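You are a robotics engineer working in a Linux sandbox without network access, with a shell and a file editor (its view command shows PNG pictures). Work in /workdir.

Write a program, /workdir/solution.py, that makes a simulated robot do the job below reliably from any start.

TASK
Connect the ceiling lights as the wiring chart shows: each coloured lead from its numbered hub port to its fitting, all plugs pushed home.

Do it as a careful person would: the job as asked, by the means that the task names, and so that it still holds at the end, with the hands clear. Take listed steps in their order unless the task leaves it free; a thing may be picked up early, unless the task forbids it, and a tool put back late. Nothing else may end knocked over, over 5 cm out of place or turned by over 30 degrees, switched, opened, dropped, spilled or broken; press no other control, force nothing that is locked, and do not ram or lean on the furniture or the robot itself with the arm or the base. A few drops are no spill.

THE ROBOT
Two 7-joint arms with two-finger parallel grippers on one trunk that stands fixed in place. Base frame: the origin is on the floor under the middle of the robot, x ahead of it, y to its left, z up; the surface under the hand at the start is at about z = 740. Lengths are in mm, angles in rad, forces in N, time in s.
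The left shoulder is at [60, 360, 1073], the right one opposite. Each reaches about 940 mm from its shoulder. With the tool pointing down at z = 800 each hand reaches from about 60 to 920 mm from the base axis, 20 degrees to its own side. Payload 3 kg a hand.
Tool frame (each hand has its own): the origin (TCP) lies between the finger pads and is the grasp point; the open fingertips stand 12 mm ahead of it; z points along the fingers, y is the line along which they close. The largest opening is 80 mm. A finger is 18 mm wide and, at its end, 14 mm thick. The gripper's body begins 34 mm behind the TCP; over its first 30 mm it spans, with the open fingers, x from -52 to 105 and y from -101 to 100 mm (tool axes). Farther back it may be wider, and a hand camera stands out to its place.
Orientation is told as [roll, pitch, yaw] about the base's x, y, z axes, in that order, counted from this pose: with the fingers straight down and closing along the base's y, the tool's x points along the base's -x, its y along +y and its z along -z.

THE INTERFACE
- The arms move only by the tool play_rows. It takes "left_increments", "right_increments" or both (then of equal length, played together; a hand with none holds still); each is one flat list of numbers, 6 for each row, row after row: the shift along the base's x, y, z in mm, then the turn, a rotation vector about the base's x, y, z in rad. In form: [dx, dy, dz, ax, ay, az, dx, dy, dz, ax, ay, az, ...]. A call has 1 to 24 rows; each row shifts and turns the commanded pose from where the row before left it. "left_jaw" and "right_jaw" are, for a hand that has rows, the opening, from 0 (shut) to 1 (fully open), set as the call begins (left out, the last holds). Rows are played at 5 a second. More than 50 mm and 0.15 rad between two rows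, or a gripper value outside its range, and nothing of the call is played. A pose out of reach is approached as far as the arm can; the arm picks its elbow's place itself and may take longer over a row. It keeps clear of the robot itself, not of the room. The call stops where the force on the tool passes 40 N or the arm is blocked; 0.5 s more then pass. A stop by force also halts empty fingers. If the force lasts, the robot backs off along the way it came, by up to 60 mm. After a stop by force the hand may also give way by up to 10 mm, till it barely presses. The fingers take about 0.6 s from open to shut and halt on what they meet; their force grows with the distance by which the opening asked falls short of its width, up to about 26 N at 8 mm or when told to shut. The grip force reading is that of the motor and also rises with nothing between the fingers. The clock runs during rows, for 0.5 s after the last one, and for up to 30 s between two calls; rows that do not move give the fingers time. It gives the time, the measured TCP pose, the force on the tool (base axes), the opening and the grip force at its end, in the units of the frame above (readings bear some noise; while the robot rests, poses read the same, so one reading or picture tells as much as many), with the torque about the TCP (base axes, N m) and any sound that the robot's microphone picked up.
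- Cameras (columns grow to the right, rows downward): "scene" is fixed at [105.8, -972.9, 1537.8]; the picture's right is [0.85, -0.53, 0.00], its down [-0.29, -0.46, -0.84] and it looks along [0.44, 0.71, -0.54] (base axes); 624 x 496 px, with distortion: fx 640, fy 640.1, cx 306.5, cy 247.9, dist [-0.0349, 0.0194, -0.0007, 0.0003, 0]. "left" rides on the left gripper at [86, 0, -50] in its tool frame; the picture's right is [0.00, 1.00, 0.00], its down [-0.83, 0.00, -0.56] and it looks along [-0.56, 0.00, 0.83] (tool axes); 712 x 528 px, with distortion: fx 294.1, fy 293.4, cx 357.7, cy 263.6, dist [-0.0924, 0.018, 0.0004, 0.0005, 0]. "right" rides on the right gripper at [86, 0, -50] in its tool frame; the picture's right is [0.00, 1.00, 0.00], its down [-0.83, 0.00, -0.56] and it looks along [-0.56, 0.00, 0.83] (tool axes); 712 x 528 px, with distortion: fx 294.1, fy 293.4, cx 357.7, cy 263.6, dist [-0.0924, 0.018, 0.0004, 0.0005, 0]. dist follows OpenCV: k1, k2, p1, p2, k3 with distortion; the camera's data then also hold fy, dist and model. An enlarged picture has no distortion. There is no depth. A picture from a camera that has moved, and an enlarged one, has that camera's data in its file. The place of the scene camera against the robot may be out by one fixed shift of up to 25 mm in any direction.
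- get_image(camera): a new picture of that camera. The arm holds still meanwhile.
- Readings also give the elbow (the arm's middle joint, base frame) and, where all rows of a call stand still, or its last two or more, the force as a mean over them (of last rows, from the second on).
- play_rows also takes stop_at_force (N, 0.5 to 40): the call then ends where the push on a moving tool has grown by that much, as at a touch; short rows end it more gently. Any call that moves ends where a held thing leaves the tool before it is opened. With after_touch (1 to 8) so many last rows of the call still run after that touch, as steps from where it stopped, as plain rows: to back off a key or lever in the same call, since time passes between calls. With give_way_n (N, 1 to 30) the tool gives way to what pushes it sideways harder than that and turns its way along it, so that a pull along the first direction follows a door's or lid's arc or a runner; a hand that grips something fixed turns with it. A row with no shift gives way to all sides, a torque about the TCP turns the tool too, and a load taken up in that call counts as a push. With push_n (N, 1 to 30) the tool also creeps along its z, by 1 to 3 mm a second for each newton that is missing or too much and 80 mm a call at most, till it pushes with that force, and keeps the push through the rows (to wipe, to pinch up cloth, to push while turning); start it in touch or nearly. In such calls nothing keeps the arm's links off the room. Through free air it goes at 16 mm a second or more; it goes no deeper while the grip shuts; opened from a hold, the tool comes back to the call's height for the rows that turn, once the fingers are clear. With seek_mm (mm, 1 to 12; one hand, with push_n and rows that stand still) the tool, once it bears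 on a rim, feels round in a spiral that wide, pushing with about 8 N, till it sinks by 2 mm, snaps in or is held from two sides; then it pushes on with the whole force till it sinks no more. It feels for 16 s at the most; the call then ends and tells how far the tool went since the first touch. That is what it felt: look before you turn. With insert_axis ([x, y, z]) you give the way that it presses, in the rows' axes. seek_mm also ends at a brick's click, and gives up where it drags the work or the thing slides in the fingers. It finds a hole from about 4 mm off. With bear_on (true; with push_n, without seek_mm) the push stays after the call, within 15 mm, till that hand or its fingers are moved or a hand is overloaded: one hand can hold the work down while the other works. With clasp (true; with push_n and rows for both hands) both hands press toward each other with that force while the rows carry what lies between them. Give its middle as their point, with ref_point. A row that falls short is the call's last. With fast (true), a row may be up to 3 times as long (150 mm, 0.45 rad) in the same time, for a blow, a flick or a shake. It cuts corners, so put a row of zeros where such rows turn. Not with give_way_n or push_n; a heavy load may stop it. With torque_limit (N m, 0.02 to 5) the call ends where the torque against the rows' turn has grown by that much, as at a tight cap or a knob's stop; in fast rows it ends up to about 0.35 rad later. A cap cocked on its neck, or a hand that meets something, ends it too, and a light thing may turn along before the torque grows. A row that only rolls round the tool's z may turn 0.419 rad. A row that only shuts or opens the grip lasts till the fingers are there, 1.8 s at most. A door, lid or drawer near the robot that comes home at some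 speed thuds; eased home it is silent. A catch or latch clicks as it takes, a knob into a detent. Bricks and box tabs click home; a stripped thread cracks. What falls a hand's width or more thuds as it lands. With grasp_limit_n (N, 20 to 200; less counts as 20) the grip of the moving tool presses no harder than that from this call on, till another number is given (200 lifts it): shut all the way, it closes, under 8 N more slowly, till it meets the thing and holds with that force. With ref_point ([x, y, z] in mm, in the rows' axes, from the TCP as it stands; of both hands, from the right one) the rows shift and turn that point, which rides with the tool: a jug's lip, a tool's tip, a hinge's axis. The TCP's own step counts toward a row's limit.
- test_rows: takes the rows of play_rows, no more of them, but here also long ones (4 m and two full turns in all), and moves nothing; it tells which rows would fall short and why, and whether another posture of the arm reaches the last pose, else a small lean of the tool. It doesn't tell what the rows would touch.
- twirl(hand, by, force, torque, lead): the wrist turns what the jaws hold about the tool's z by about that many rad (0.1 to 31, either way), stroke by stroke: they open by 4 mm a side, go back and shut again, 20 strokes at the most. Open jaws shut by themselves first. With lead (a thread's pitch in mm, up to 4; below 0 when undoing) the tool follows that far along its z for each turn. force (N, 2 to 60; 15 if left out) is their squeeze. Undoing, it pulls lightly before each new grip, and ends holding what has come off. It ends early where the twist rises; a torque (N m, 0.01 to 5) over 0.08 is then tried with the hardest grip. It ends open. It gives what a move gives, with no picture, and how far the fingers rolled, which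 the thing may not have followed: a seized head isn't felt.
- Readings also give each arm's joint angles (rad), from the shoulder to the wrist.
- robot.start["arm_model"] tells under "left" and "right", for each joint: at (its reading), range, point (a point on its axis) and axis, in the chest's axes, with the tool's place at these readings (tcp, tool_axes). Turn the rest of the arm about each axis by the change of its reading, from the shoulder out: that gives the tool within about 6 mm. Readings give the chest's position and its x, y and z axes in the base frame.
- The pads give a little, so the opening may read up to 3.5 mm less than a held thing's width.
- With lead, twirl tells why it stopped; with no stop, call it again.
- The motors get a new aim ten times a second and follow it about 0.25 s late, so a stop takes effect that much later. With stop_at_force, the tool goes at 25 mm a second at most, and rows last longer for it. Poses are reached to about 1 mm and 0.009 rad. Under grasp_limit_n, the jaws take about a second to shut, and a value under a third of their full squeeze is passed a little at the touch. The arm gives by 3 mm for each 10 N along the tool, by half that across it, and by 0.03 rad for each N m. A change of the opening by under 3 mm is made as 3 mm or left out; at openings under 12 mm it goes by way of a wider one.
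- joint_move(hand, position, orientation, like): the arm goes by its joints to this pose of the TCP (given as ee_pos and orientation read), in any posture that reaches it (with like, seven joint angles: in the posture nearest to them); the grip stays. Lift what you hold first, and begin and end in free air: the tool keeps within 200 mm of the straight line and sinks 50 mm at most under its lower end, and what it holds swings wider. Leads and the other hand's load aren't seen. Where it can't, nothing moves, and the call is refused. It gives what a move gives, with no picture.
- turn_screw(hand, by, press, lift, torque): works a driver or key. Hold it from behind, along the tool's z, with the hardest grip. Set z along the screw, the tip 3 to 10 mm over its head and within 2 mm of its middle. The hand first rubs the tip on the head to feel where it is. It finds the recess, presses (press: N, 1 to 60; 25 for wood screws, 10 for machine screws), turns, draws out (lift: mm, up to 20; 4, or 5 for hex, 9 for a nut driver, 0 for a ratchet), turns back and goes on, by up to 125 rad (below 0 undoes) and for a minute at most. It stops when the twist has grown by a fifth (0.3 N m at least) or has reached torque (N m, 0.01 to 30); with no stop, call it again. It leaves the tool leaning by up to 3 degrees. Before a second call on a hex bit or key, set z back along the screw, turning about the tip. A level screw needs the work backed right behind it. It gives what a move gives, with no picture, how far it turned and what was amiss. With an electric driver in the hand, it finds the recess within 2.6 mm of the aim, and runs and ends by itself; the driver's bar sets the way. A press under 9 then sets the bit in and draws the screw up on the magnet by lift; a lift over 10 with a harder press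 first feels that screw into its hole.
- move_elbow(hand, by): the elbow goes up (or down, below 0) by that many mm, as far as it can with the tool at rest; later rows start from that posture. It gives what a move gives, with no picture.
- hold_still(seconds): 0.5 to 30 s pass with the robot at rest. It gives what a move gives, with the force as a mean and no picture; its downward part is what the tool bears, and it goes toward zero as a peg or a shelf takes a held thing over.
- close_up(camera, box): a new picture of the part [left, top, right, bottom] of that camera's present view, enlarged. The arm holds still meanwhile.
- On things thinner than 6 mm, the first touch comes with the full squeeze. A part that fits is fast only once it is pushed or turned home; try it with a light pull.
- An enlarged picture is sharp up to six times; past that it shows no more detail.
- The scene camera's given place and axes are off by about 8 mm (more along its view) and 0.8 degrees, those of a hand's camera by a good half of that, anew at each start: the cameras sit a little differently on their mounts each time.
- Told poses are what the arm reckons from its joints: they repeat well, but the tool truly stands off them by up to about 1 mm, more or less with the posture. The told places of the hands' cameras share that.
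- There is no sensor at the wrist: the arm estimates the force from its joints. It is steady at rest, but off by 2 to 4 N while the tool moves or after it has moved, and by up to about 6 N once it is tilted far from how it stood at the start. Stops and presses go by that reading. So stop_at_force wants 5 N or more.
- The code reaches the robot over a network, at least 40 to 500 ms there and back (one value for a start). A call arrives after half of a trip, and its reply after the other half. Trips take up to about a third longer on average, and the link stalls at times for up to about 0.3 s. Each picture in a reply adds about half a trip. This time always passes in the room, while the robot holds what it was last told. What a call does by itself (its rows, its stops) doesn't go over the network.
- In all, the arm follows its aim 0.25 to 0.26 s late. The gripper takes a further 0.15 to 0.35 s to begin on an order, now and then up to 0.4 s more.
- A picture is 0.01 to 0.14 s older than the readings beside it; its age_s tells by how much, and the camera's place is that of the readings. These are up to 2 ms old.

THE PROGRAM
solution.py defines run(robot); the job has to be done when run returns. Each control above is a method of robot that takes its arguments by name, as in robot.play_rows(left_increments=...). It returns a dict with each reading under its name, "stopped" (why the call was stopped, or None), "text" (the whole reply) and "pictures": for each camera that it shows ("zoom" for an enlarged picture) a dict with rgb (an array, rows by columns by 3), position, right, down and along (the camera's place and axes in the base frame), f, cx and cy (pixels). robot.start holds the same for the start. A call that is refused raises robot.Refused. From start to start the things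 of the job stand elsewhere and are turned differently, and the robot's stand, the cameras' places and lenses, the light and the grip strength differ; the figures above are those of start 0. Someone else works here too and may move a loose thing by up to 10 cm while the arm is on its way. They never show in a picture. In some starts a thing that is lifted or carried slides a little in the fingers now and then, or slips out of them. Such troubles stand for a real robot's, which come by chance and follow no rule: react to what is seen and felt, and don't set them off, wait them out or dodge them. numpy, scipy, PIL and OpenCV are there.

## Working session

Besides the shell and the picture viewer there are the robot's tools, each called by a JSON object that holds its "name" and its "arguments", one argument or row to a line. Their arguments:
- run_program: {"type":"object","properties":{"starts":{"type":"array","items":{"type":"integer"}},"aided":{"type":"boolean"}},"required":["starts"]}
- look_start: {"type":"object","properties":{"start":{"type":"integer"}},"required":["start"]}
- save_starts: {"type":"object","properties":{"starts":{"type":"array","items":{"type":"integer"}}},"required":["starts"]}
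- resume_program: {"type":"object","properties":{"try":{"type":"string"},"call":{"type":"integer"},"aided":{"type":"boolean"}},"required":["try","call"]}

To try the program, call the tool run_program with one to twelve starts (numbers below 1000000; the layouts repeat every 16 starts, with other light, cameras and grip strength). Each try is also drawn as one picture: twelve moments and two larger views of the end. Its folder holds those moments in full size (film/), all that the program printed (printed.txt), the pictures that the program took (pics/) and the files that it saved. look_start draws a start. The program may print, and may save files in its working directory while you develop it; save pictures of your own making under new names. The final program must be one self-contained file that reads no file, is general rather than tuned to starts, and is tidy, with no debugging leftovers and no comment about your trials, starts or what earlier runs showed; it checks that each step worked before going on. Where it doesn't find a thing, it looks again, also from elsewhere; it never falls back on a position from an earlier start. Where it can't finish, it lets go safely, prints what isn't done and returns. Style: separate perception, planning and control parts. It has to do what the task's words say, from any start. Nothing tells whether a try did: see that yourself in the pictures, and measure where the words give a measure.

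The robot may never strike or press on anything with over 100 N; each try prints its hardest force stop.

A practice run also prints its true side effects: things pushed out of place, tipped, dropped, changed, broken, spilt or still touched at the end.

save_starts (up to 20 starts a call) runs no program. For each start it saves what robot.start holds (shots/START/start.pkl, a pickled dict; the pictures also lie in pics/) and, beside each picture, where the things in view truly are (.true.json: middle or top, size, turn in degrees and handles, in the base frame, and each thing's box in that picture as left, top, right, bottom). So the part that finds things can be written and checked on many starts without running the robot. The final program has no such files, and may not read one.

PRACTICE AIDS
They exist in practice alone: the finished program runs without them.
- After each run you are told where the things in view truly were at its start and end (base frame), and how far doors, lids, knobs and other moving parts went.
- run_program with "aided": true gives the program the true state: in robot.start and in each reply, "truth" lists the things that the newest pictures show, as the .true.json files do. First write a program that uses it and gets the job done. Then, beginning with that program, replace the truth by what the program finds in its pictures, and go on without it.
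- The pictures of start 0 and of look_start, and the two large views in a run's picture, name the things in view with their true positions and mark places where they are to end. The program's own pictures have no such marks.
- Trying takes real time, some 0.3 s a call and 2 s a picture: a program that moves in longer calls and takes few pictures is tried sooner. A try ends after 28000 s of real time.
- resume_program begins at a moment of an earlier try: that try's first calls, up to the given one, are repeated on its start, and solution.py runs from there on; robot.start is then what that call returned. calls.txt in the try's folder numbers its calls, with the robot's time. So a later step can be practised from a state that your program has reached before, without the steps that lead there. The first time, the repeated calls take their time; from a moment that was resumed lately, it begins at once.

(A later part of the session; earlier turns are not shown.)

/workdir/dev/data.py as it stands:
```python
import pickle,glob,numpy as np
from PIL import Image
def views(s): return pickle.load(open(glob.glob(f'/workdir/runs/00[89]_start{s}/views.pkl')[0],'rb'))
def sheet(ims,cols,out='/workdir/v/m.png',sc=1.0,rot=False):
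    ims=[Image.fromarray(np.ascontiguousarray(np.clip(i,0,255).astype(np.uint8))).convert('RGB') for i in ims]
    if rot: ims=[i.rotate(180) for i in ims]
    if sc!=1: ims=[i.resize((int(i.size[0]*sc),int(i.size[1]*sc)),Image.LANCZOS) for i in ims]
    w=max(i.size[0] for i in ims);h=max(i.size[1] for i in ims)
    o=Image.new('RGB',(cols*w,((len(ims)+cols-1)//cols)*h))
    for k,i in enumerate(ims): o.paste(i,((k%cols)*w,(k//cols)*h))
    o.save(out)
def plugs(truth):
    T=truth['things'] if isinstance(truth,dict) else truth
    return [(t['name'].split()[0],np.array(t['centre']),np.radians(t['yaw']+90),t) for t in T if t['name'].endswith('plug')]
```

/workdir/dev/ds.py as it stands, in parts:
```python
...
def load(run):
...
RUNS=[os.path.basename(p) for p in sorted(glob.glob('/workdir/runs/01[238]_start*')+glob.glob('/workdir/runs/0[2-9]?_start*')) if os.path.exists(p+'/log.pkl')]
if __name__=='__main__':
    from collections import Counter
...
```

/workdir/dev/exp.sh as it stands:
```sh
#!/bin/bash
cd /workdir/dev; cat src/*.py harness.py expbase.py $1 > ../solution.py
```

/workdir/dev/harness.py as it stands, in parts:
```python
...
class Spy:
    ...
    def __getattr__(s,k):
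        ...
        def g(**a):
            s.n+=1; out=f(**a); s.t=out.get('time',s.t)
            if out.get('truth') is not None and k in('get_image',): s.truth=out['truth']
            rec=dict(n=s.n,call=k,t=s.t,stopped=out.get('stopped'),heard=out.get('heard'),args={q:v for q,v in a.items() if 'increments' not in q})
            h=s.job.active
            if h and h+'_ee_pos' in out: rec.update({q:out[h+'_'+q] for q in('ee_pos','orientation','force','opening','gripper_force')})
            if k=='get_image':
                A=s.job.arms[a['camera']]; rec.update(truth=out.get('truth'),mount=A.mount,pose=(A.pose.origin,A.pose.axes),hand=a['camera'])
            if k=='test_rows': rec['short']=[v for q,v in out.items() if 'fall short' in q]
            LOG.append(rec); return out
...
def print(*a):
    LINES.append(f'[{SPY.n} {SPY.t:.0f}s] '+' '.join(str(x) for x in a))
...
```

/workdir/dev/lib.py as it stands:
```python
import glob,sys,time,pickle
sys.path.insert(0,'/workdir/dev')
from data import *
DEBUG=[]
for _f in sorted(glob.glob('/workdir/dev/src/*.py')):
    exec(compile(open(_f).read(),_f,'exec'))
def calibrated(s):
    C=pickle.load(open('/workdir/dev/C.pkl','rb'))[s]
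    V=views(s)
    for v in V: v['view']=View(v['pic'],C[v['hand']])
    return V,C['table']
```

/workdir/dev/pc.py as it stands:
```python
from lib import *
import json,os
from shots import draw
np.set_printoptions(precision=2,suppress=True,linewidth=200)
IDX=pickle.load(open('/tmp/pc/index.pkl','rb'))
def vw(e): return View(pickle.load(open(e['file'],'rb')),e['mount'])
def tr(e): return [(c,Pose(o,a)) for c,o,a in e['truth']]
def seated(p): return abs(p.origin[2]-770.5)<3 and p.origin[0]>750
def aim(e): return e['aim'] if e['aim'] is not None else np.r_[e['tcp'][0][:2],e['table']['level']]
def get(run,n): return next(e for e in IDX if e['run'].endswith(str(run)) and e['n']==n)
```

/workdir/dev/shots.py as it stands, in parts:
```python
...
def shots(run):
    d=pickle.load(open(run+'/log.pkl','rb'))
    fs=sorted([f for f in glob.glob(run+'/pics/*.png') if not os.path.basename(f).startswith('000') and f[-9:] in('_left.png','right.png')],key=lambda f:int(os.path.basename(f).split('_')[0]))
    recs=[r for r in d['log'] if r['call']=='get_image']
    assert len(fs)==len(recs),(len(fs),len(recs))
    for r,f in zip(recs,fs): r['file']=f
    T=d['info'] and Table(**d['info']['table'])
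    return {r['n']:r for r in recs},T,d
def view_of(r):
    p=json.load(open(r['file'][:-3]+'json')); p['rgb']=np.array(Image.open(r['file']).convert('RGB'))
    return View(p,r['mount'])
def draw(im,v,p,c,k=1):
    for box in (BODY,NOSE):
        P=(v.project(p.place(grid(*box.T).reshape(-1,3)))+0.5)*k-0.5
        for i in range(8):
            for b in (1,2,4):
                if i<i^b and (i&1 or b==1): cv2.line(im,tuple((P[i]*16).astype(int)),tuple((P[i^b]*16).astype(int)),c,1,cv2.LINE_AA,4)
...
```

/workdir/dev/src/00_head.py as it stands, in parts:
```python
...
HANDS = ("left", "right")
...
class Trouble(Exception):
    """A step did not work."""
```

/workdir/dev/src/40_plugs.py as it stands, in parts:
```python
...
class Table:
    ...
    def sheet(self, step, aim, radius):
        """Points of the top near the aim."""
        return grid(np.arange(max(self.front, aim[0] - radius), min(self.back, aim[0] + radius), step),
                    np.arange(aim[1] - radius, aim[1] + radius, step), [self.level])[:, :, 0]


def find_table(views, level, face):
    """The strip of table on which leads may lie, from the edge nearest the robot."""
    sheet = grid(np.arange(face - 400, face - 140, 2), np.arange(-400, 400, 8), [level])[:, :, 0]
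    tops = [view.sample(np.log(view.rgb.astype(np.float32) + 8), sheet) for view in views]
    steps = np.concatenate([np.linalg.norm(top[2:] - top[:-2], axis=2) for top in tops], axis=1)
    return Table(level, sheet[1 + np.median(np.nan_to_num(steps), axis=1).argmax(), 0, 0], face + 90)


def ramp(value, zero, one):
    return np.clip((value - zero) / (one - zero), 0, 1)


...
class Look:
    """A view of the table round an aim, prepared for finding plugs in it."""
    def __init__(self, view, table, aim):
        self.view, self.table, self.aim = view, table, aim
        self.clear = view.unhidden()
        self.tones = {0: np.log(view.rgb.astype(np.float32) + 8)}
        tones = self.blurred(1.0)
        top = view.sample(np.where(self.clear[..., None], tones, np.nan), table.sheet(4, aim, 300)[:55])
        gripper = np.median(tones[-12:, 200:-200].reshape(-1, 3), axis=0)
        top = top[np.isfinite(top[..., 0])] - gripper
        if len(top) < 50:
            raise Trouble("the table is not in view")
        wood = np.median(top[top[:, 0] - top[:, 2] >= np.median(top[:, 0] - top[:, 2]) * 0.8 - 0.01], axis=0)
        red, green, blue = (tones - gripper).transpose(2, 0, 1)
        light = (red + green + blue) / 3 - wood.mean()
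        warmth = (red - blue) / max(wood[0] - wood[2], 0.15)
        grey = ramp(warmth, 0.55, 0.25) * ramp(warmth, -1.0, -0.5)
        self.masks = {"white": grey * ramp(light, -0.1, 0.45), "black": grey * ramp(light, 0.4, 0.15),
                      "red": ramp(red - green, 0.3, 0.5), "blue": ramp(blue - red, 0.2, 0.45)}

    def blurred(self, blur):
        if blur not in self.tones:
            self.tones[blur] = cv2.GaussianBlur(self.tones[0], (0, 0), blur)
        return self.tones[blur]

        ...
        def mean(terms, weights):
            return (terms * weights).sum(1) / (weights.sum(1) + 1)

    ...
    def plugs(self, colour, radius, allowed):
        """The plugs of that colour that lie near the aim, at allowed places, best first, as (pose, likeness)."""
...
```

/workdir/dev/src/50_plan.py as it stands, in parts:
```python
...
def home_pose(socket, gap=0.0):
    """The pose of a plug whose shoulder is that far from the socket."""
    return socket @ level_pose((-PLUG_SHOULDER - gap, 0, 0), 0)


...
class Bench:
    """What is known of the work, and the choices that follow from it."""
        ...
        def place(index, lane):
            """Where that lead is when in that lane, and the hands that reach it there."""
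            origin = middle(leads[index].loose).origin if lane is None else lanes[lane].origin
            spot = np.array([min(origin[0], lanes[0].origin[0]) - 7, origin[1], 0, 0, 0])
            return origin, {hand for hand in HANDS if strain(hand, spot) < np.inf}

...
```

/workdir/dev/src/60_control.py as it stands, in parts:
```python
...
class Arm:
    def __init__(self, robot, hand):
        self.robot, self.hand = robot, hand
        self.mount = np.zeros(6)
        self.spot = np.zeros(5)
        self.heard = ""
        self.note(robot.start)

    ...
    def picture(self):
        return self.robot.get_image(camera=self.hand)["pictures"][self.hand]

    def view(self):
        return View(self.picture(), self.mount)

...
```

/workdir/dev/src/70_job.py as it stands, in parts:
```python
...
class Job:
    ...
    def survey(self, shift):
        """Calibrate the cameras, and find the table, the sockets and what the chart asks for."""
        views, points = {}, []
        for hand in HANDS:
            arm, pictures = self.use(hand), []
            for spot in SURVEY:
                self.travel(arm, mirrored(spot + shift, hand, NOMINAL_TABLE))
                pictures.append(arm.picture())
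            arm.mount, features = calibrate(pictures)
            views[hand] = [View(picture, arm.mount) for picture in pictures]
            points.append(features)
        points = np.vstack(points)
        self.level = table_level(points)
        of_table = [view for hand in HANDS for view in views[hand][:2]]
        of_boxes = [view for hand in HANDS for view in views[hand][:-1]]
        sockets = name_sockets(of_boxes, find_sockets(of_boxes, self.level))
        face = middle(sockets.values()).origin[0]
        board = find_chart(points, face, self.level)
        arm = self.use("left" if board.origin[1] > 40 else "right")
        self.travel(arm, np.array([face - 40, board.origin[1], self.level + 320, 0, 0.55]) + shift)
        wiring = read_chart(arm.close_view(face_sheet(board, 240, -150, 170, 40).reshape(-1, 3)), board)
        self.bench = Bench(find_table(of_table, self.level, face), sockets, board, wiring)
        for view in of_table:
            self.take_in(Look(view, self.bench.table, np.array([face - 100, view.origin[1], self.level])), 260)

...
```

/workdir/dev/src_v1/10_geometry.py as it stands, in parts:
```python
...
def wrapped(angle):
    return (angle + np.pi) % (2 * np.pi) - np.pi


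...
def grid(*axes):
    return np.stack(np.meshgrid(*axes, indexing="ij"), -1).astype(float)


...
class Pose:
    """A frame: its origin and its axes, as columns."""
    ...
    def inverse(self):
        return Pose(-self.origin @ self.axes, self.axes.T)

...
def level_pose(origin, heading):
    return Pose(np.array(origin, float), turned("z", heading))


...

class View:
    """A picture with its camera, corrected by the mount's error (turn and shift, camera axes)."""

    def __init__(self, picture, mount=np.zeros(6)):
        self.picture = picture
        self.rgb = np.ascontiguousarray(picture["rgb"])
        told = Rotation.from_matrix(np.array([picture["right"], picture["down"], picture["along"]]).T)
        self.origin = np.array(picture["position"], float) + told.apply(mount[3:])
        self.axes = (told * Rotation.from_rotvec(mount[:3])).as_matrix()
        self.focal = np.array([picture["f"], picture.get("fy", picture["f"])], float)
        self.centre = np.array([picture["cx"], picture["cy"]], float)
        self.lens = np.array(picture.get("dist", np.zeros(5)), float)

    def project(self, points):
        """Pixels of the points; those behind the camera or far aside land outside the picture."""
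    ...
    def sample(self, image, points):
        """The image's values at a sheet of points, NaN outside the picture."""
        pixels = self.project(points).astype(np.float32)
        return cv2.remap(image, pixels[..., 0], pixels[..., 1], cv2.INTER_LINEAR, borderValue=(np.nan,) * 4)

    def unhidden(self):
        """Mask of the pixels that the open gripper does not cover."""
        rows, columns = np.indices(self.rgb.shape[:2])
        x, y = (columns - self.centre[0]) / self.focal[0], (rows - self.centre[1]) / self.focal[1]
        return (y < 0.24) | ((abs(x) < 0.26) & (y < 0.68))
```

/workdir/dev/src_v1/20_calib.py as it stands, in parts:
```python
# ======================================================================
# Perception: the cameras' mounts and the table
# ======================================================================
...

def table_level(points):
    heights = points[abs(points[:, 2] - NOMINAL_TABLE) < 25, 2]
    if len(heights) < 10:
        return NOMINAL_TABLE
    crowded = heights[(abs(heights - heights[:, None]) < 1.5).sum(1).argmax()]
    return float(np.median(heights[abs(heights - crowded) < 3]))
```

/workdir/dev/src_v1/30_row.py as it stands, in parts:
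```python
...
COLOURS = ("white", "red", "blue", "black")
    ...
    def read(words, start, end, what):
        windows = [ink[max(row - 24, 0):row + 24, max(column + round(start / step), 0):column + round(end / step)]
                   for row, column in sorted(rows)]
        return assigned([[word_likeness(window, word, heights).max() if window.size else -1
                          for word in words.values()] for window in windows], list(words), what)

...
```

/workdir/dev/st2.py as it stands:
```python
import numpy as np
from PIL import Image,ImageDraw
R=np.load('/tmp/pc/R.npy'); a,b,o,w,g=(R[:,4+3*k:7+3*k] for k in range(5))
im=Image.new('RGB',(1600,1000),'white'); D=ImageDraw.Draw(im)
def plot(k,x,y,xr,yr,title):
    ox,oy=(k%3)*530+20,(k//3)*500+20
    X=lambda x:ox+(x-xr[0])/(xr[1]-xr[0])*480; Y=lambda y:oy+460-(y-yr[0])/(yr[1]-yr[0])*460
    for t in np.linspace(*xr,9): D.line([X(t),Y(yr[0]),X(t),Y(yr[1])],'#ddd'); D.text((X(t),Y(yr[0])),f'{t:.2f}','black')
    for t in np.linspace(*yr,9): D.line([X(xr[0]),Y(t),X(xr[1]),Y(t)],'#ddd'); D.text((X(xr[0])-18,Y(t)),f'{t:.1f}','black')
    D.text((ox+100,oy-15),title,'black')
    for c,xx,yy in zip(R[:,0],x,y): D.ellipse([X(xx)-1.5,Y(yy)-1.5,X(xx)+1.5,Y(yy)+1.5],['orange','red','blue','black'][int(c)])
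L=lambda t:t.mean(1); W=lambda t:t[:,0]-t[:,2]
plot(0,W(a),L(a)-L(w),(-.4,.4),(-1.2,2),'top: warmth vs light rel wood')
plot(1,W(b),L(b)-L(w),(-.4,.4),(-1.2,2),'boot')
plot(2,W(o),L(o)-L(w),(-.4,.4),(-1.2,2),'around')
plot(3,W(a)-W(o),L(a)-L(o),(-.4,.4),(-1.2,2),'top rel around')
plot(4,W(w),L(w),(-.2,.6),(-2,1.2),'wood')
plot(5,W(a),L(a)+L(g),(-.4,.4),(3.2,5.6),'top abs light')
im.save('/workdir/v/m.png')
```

View /workdir/v/m.png

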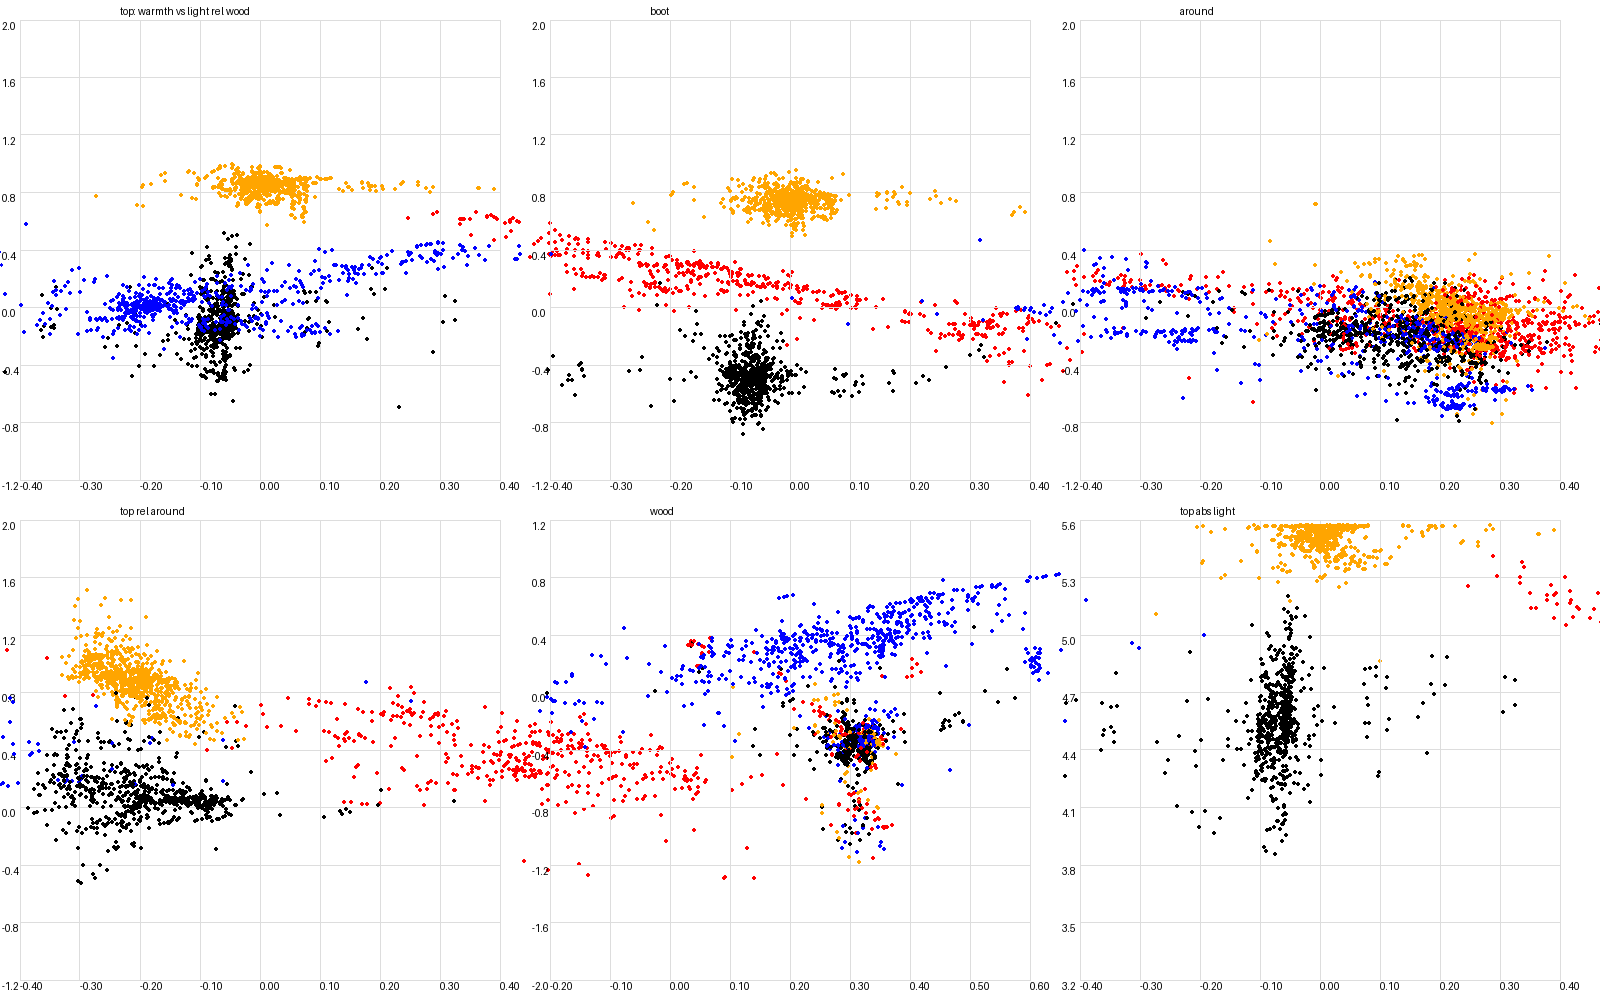

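```bash
cd /workdir/dev; cat > st3.py <<'E'
from pc import *
import warnings; warnings.simplefilter('ignore')
from collections import defaultdict
D=defaultdict(list)
for e in IDX:
    v=vw(e); T=Table(**e['table']); tones=cv2.GaussianBlur(np.log(v.rgb.astype(np.float32)+8),(0,0),1.0); clear=v.unhidden()
    tn=np.where(clear[...,None],tones,np.nan)
    top=v.sample(tn,T.sheet(4,aim(e),300)[:55]); g=np.median(tones[-12:,200:-200].reshape(-1,3),axis=0)
    top=top[np.isfinite(top[...,0])]
    w=np.median(top,axis=0)
    D[e['run'],e['hand'],e['kind']].append([g[0]-g[2],w[0]-w[2],g[0]+g[2]-2*g[1],w[0]+w[2]-2*w[1],g.mean(),w.mean()])
for k in sorted(D):
    if k[0][-2:] in('17','25','29') and k[0][2]!='2' :
        a=np.array(D[k]); print(k,len(a),'med',np.median(a,0),'lo',a.min(0)-np.median(a,0),'hi',a.max(0)-np.median(a,0))
E
python st3.py
```

```text
('013_start25', 'left', 'held') 6 med [0.05 0.26 0.08 0.16 4.86 4.55] lo [-0.08 -0.07 -0.01 -0.04 -0.09 -0.08] hi [0.01 0.07 0.02 0.07 0.05 0.17]
('013_start25', 'left', 'hover') 7 med [-0.03  0.25  0.04  0.12  5.08  4.76] lo [-0.01 -0.07 -0.01 -0.01 -0.08 -0.09] hi [0.05 0.02 0.02 0.02 0.34 0.04]
('013_start25', 'left', 'look') 22 med [-0.05  0.26  0.04  0.13  5.15  4.82] lo [-0.01 -0.05 -0.   -0.02 -0.09 -0.14] hi [0.01 0.04 0.   0.01 0.14 0.13]
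('013_start25', 'right', 'held') 8 med [0.03 0.16 0.07 0.12 4.7  4.61] lo [-0.04 -0.07 -0.01 -0.07 -0.09 -0.17] hi [0.02 0.06 0.02 0.03 0.12 0.15]
('013_start25', 'right', 'hover') 9 med [0.02 0.23 0.06 0.1  4.87 4.74] lo [-0.03 -0.07 -0.03 -0.01 -0.1  -0.04] hi [0.09 0.04 0.02 0.03 0.14 0.14]
('013_start25', 'right', 'look') 11 med [-0.01  0.28  0.03  0.11  5.12  4.83] lo [-0.01 -0.02 -0.   -0.01 -0.09 -0.09] hi [0.02 0.01 0.   0.   0.02 0.04]
('013_start29', 'left', 'held') 4 med [-0.1   0.21 -0.05  0.07  4.66  4.49] lo [-0.24 -0.02 -0.62 -0.02 -0.14 -0.04] hi [0.06 0.03 0.04 0.02 0.1  0.18]
('013_start29', 'left', 'hover') 3 med [-0.11  0.18 -0.04  0.06  5.32  4.77] lo [-0.06 -0.   -0.   -0.02 -0.84 -0.16] hi [0.   0.02 0.01 0.   0.12 0.06]
('013_start29', 'left', 'look') 9 med [-0.08  0.18 -0.04  0.06  5.16  4.76] lo [-0.01 -0.03 -0.   -0.02 -0.08 -0.09] hi [0.03 0.03 0.01 0.02 0.07 0.14]
('013_start29', 'right', 'held') 12 med [-0.14  0.19  0.11  0.11  4.76  4.43] lo [-0.15 -0.09 -0.11 -0.07 -0.08 -0.14] hi [0.11 0.1  0.19 0.09 0.18 0.16]
('013_start29', 'right', 'hover') 13 med [-0.01  0.24  0.01  0.09  4.96  4.64] lo [-0.05 -0.05 -0.01 -0.04 -0.54 -0.12] hi [0.2  0.07 0.08 0.03 0.24 0.07]
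('013_start29', 'right', 'look') 16 med [0.01 0.26 0.   0.1  4.93 4.64] lo [-0.03 -0.02 -0.01 -0.03 -0.75 -0.13] hi [0.28 0.05 0.1  0.02 0.16 0.1 ]
('018_start17', 'left', 'held') 4 med [0.21 0.31 0.07 0.18 4.4  4.2 ] lo [-0.12 -0.17 -0.04 -0.07 -0.2  -0.09] hi [0.15 0.09 0.13 0.06 0.06 0.15]
('018_start17', 'left', 'hover') 8 med [0.   0.25 0.01 0.1  4.83 4.46] lo [-0.09 -0.03 -0.28 -0.04 -0.53 -0.1 ] hi [0.21 0.05 0.07 0.03 0.24 0.23]
('018_start17', 'left', 'look') 12 med [-0.02  0.26  0.02  0.11  4.83  4.61] lo [-0.07 -0.04 -0.01 -0.02 -0.16 -0.17] hi [0.14 0.03 0.23 0.01 0.19 0.11]
('018_start17', 'right', 'held') 4 med [-0.08  0.03  0.01  0.1   5.4   4.38] lo [-0.01 -0.05 -0.   -0.04 -0.05 -0.13] hi [0.01 0.09 0.   0.05 0.06 0.28]
('018_start17', 'right', 'hover') 7 med [-0.07  0.17  0.01  0.11  5.38  4.47] lo [-0.02 -0.02 -0.01 -0.03 -0.47 -0.09] hi [0.01 0.05 0.03 0.02 0.11 0.3 ]
('018_start17', 'right', 'look') 11 med [-0.08  0.21  0.03  0.11  5.01  4.7 ] lo [-0.   -0.03 -0.   -0.02 -0.14 -0.06] hi [0.01 0.02 0.   0.02 0.06 0.09]
('018_start25', 'left', 'held') 4 med [-0.05  0.32  0.01  0.2   5.53  4.3 ] lo [-0.01 -0.13 -0.02 -0.05 -0.05 -0.03] hi [0.05 0.08 0.02 0.09 0.04 0.12]
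('018_start25', 'left', 'hover') 8 med [-0.04  0.26  0.02  0.13  5.52  4.5 ] lo [-0.03 -0.07 -0.02 -0.03 -0.43 -0.09] hi [0.04 0.06 0.02 0.04 0.05 0.33]
('018_start25', 'left', 'look') 14 med [-0.05  0.25  0.04  0.12  5.17  4.83] lo [-0.01 -0.03 -0.01 -0.01 -0.11 -0.16] hi [0.   0.03 0.   0.01 0.12 0.13]
('018_start25', 'right', 'held') 5 med [-0.04  0.13  0.02  0.1   5.42  4.52] lo [-0.   -0.09 -0.   -0.04 -0.08 -0.27] hi [0.   0.03 0.   0.05 0.08 0.12]
('018_start25', 'right', 'hover') 7 med [-0.02  0.25  0.01  0.11  5.43  4.63] lo [-0.02 -0.04 -0.01 -0.01 -0.54 -0.06] hi [0.03 0.06 0.01 0.06 0.13 0.15]
('018_start25', 'right', 'look') 10 med [-0.01  0.27  0.03  0.11  5.07  4.79] lo [-0.01 -0.02 -0.   -0.01 -0.07 -0.09] hi [0.02 0.02 0.   0.02 0.15 0.1 ]
```

```bash
cd /workdir/dev; cat > casts.py <<'E'
from ds import *
C={}
for run in RUNS:
    S,T,d=shots('/workdir/runs/'+run)
    for h in HANDS:
        G=[]
        for n,r in S.items():
            if r['hand']==h and n<=36:
                t=np.log(view_of(r).rgb[-12:,200:-200].astype(np.float32)+8); g=np.median(t.reshape(-1,3),axis=0); G.append(g-g.mean())
        G=np.array(G); C[run,h]=np.median(G,0); print(run,h,len(G),(G[:,0]-G[:,2]).round(2),(G[:,0]+G[:,2]-2*G[:,1]).round(2)) if run[-1] in '79' else 0
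pickle.dump(C,open('/tmp/pc/casts.pkl','wb'))
E
python casts.py
cat > st.py <<'E'
from pc import *
import warnings; warnings.simplefilter('ignore')
C=pickle.load(open('/tmp/pc/casts.pkl','rb'))
R=[]
for e in IDX:
    v=vw(e); T=Table(**e['table']); tones=cv2.GaussianBlur(np.log(v.rgb.astype(np.float32)+8),(0,0),1.0)-C[e['run'],e['hand']]; clear=v.unhidden()
    tn=np.where(clear[...,None],tones,np.nan)
    top=v.sample(tn,T.sheet(4,aim(e),300)[:55]); 
    wood=np.median(top[np.isfinite(top[...,0])],axis=0)
    for c,p in tr(e):
        if seated(p) or np.linalg.norm((p.origin-aim(e))[:2])>190 or p.axes[2,0]>.1: continue
        s=lambda P: np.nanmedian(v.sample(tones if e['kind']=='held' else tn,p.place(P)[None])[0],axis=0)
        a=s(grid((-20,-10,0,8),(-8,0,8),(9,)).reshape(-1,3)); b=s(grid((-30,-34,-38,-42),(0,),(2,)).reshape(-1,3)); o=s(grid((31,35),(-8,-3,3,8),(2,)).reshape(-1,3))
        if np.isfinite(a+b+o).all(): R.append((COLOURS.index(c),['look','hover','held'].index(e['kind']),int(e['run'][-2:]),e['n'],*a,*b,*o,*wood,0,0,0))
R=np.array(R); np.save('/tmp/pc/R.npy',R); print(R.shape)
E
python st.py; sed -i 's/^    for c,xx,yy in zip(R\[:,0\],x,y): /    for c,xx,yy in zip(R[:,0],x,y):\n      if xr[0]<xx<xr[1] and yr[0]<yy<yr[1]: /; s/^plot(4.*/plot(4,a[:,0]-a[:,1],a[:,2]-a[:,1],(-1,1.4),(-.6,1.0),"top r-g vs b-g")/; s/^plot(5.*/plot(5,o[:,0]-o[:,1],o[:,2]-o[:,1],(-1,1.4),(-.6,1.0),"around r-g vs b-g")/' st2.py; python st2.py
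```

```text
012_start17 left 7 [-0.04 -0.02  0.01 -0.01  0.01 -0.01 -0.  ] [-0.   -0.01 -0.01 -0.   -0.   -0.   -0.03]
012_start17 right 9 [-0.09 -0.09 -0.06 -0.05 -0.07 -0.05 -0.07 -0.07 -0.07] [0.02 0.02 0.03 0.04 0.03 0.04 0.03 0.04 0.03]
012_start19 left 7 [-0.01  0.    0.03  0.02  0.04  0.03  0.03] [0.01 0.01 0.01 0.02 0.02 0.03 0.01]
012_start19 right 9 [0.01 0.01 0.02 0.04 0.02 0.04 0.   0.   0.01] [0.02 0.02 0.02 0.01 0.01 0.02 0.   0.   0.02]
013_start27 left 7 [-0.04 -0.03 -0.01 -0.01  0.    0.   -0.02] [0.04 0.05 0.06 0.05 0.07 0.07 0.06]
013_start27 right 9 [-0.1  -0.07 -0.11 -0.07 -0.11 -0.07 -0.07 -0.05 -0.16] [ 0.03  0.01  0.02  0.01  0.03  0.01 -0.05 -0.05  0.4 ]
013_start29 left 7 [-0.11 -0.09 -0.08 -0.08 -0.1  -0.08 -0.12] [-0.04 -0.05 -0.06 -0.04 -0.05 -0.04 -0.07]
013_start29 right 9 [-0.03  0.02 -0.02  0.02  0.03  0.02 -0.01 -0.01 -0.01] [ 0.01 -0.01 -0.    0.01 -0.   -0.01 -0.03 -0.03 -0.01]
018_start17 left 7 [-0.03 -0.02  0.01 -0.01  0.01 -0.01  0.  ] [ 0.01 -0.01 -0.01 -0.01 -0.   -0.   -0.03]
018_start17 right 9 [-0.09 -0.09 -0.06 -0.05 -0.06 -0.05 -0.06 -0.07 -0.08] [0.03 0.02 0.02 0.02 0.02 0.04 0.03 0.02 0.03]
(2672, 19)
```

View /workdir/v/m.png

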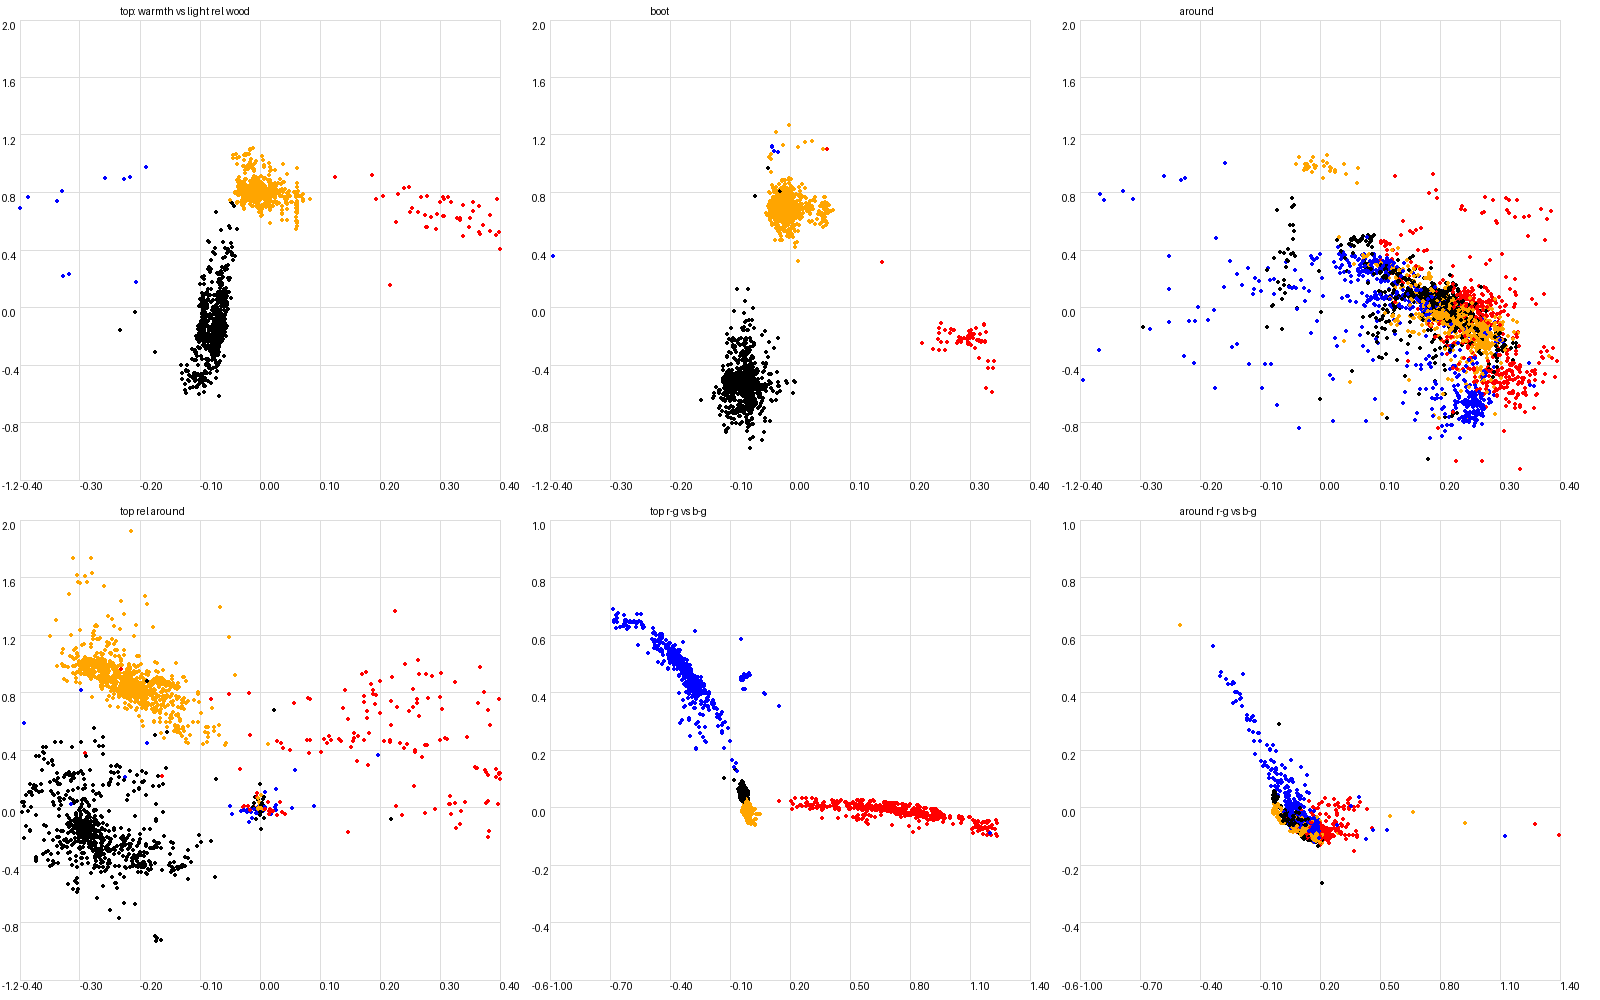

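```bash
cd /workdir/dev; cp -r src src_v2; python - <<'E'
import re
def sub(f,a,b):
    s=open(f).read(); assert a in s,(f,a); open(f,'w').write(s.replace(a,b))
sub('src/10_geometry.py','''class View:
    """A picture with its camera, corrected by the mount's error (turn and shift, camera axes)."""

    def __init__(self, picture, mount=np.zeros(6)):
        self.picture = picture
        self.rgb = np.ascontiguousarray(picture["rgb"])
''','''class View:
    """A picture with its camera, corrected by the mount's error (turn and shift, camera axes) and its colour cast."""

    def __init__(self, picture, mount=np.zeros(6), cast=np.zeros(3)):
        self.rgb = np.ascontiguousarray(picture["rgb"])
        self.tones = np.log(self.rgb.astype(np.float32) + 8) - np.float32(cast)
''')
sub('src/20_calib.py','''def table_level(points):''','''def colour_cast(pictures):
    """The cast of one hand's camera, from the grey of the gripper at the foot of its pictures."""
    greys = np.vstack([View(picture).tones[-12:, 200:-200].reshape(-1, 3) for picture in pictures])
    return np.median(greys - greys.mean(1, keepdims=True), axis=0)


def table_level(points):''')
sub('src/20_calib.py',"the cameras' mounts and the table","the cameras and the table's level")
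s=open('src/40_plugs.py').read()
a=s.index("        self.tones = {0: np.log("); b=s.index("    def blurred(")
s=s[:a]+'''        self.tones = {}
        red, green, blue = self.blurred(1.0).transpose(2, 0, 1)
        light, warmth = (red + green + blue) / 3, red - blue
        top = view.sample(np.where(self.clear, light, np.nan), table.sheet(4, aim, 300)[:55])
        if np.isfinite(top).sum() < 50:
            raise Trouble("the table is not in view")
        light -= np.nanmedian(top)
        self.masks = {"white": ramp(abs(warmth), 0.2, 0.1) * ramp(light, 0.1, 0.55),
                      "black": ramp(warmth, 0.08, 0) * ramp(warmth, -0.3, -0.18) * ramp(light, 0.75, 0.45),
                      "red": ramp((red - green) * np.exp(light), 0.22, 0.4),
                      "blue": ramp(-warmth * np.exp(light), 0.16, 0.35)}

'''+s[b:]
s=s.replace("cv2.GaussianBlur(self.tones[0], (0, 0), blur)","cv2.GaussianBlur(self.view.tones, (0, 0), blur)")
s=s.replace("view.sample(np.log(view.rgb.astype(np.float32) + 8), sheet)","view.sample(view.tones, sheet)")
open('src/40_plugs.py','w').write(s)
sub('src/60_control.py',"        self.mount = np.zeros(6)\n","        self.mount, self.cast = np.zeros(6), np.zeros(3)\n")
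sub('src/60_control.py',"View(self.picture(), self.mount)","View(self.picture(), self.mount, self.cast)")
sub('src/70_job.py',"            views[hand] = [View(picture, arm.mount) for picture in pictures]","            arm.cast = colour_cast(pictures)\n            views[hand] = [View(picture, arm.mount, arm.cast) for picture in pictures]")
sub('harness.py',"mount=A.mount,","mount=A.mount,cast=A.cast,")
sub('pc.py',"def vw(e): return View(pickle.load(open(e['file'],'rb')),e['mount'])","CAST=pickle.load(open('/tmp/pc/casts.pkl','rb'))\ndef vw(e): return View(pickle.load(open(e['file'],'rb')),e['mount'],CAST[e['run'],e['hand']])")
E
grep -n "\.picture\b" src/*.py
cat >> pc.py <<'E'
def bench_of(e):
    I=e['info']; so={k.replace('port ','').replace('the ',''):level_pose(*v) for k,v in I['sockets'].items()}
    b=Bench(Table(**I['table']),so,Pose(*I['board']),{'white':('1','white downlight'),'red':('2','exit sign'),'blue':('3','presence sensor'),'black':('4','black downlight')})
    for l in b.leads:
        for k,s in l.sockets.items():
            if any(c==l.colour and np.linalg.norm(p.origin-home_pose(s).origin)<4 for c,p in tr(e)): l.seated.add(k)
    return b
def err(p,t):
    d=t.inverse()@p; return np.r_[d.origin[:2],np.degrees(wrapped(p.heading-t.heading))]
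E
cat > ev.py <<'E'
from pc import *
import multiprocessing as mp
cv2.setNumThreads(1)
import lib; lib.SURE=0.4
def one(i):
    e=IDX[i]; b=bench_of(e); L=Look(vw(e),b.table,aim(e)); out=[]
    for l in b.leads:
        if len(l.seated)==2: continue
        T=[p for c,p in tr(e) if c==l.colour and not seated(p)]
        F=L.plugs(l.colour,190,b.may_lie); hit=set()
        for p,sc in F:
            E=[err(p,t) for t in T]; k=[j for j,x in enumerate(E) if abs(x[:2]).max()<6 and abs(x[2])<12]
            hit|=set(k); out.append(dict(i=i,colour=l.colour,kind='true' if k else 'false',score=sc,pose=(p.origin,p.axes),err=E[k[0]] if k else None,d=np.linalg.norm((p.origin-aim(e))[:2]),pitch=T[k[0]].axes[2,0] if k else 0))
        for j,t in enumerate(T):
            if j not in hit: out.append(dict(i=i,colour=l.colour,kind='miss',score=0,pose=(t.origin,t.axes),d=np.linalg.norm((t.origin-aim(e))[:2]),pitch=t.axes[2,0]))
    return out
def report(R):
    for c in COLOURS:
        for lo,hi in((0,70),(70,170)):
            t=np.array([r['score'] for r in R if r['colour']==c and r['kind']!='false' and lo<=r['d']<hi and abs(r['pitch'])<.1])
            E=np.abs([r['err'] for r in R if r['colour']==c and r['kind']=='true' and lo<=r['d']<hi and abs(r['pitch'])<.1])
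            print(c,lo,hi,len(t),'true pct 0,1,3,10,50',np.percentile(t,[0,1,3,10,50]),'err50',np.median(E,0),'err99',np.percentile(E,99,axis=0))
        f=np.sort([r['score'] for r in R if r['colour']==c and r['kind']=='false'])[::-1]; print('   false',len(f),f[:12])
if __name__=='__main__':
    ids=[i for i,e in enumerate(IDX) if e['kind']=='look'][::int(sys.argv[1])]; t=time.time()
    with mp.Pool(2) as P: R=sum(P.map(one,ids,4),[])
    pickle.dump(R,open('/tmp/pc/ev.pkl','wb')); print(len(ids),time.time()-t); report(R)
E
OMP_NUM_THREADS=1 python ev.py 2
```

```text
src/60_control.py:99:        return View(self.picture(), self.mount, self.cast)
src/70_job.py:81:                pictures.append(arm.picture())
276 133.5989089012146
white 0 70 112 true pct 0,1,3,10,50 [0.72 0.73 0.75 0.8  0.92] err50 [0.78 0.65 0.66] err99 [2.14 2.06 2.42]
white 70 170 170 true pct 0,1,3,10,50 [0.66 0.69 0.74 0.76 0.82] err50 [0.56 0.68 0.46] err99 [2.04 2.5  2.91]
   false 57 [0.74 0.73 0.72 0.72 0.72 0.59 0.59 0.57 0.57 0.56 0.55 0.52]
red 0 70 118 true pct 0,1,3,10,50 [0.   0.   0.   0.78 0.9 ] err50 [0.71 0.92 0.42] err99 [1.84 2.39 1.77]
red 70 170 19 true pct 0,1,3,10,50 [0.   0.   0.   0.   0.85] err50 [0.46 2.08 0.71] err99 [1.28 2.37 1.16]
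   false 47 [0.84 0.84 0.84 0.83 0.83 0.83 0.82 0.82 0.82 0.81 0.81 0.81]
blue 0 70 150 true pct 0,1,3,10,50 [0.78 0.78 0.81 0.85 0.93] err50 [0.62 0.54 0.48] err99 [1.96 2.19 2.35]
blue 70 170 54 true pct 0,1,3,10,50 [0.75 0.75 0.75 0.79 0.86] err50 [0.62 0.53 0.48] err99 [1.5  2.56 3.75]
   false 27 [0.82 0.81 0.81 0.8  0.79 0.78 0.76 0.76 0.75 0.73 0.67 0.59]
black 0 70 106 true pct 0,1,3,10,50 [0.65 0.7  0.73 0.75 0.83] err50 [0.92 0.76 0.51] err99 [2.22 2.55 2.77]
black 70 170 107 true pct 0,1,3,10,50 [0.   0.63 0.7  0.72 0.79] err50 [0.65 1.06 0.43] err99 [2.27 2.36 3.34]
   false 179 [0.8  0.7  0.65 0.65 0.64 0.63 0.6  0.6  0.59 0.59 0.59 0.59]
```

```bash
cd /workdir/dev; cat > evshow.py <<'E'
from pc import *
from data import sheet
R=pickle.load(open('/tmp/pc/ev.pkl','rb')); sel=eval('lambda r:'+sys.argv[1]); R=[r for r in R if sel(r)]
R.sort(key=lambda r:(r['colour'],r['kind'],-r['score'])); print(len(R)); ims=[]
for r in R[::max(1,len(R)//40+ (len(R)%40>0))][:40]:
    e=IDX[r['i']]; v=vw(e); p=Pose(*r['pose']); k=100/(65*294/np.linalg.norm(p.origin-v.origin)); x,y=v.project(p.origin)*k
    im=cv2.resize(v.rgb,None,fx=k,fy=k,interpolation=cv2.INTER_CUBIC); draw(im,v,p,(0,255,0) if r['kind']=='true' else (255,0,255) if r['kind']=='false' else (255,255,0),k)
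    im=cv2.warpAffine(im,np.array([[1,0,100-round(x)],[0,1,100-round(y)]],float),(200,200))
    cv2.putText(im,f"{e['run'][2]}:{e['run'][-2:]} {e['n']} {r['colour'][:3]} {r['score']:.2f}",(2,14),0,.5,(0,255,255),1); ims.append(im)
sheet(ims,8)
E
python evshow.py "r['kind']=='false' and r['score']>.56 and not (IDX[r['i']]['run']=='012_start17' and r['colour']=='red') or r['kind']!='false' and r['d']<170 and r['score']<.7 and not (IDX[r['i']]['run']=='012_start17' and r['colour']=='red')"
```

```text
69
```

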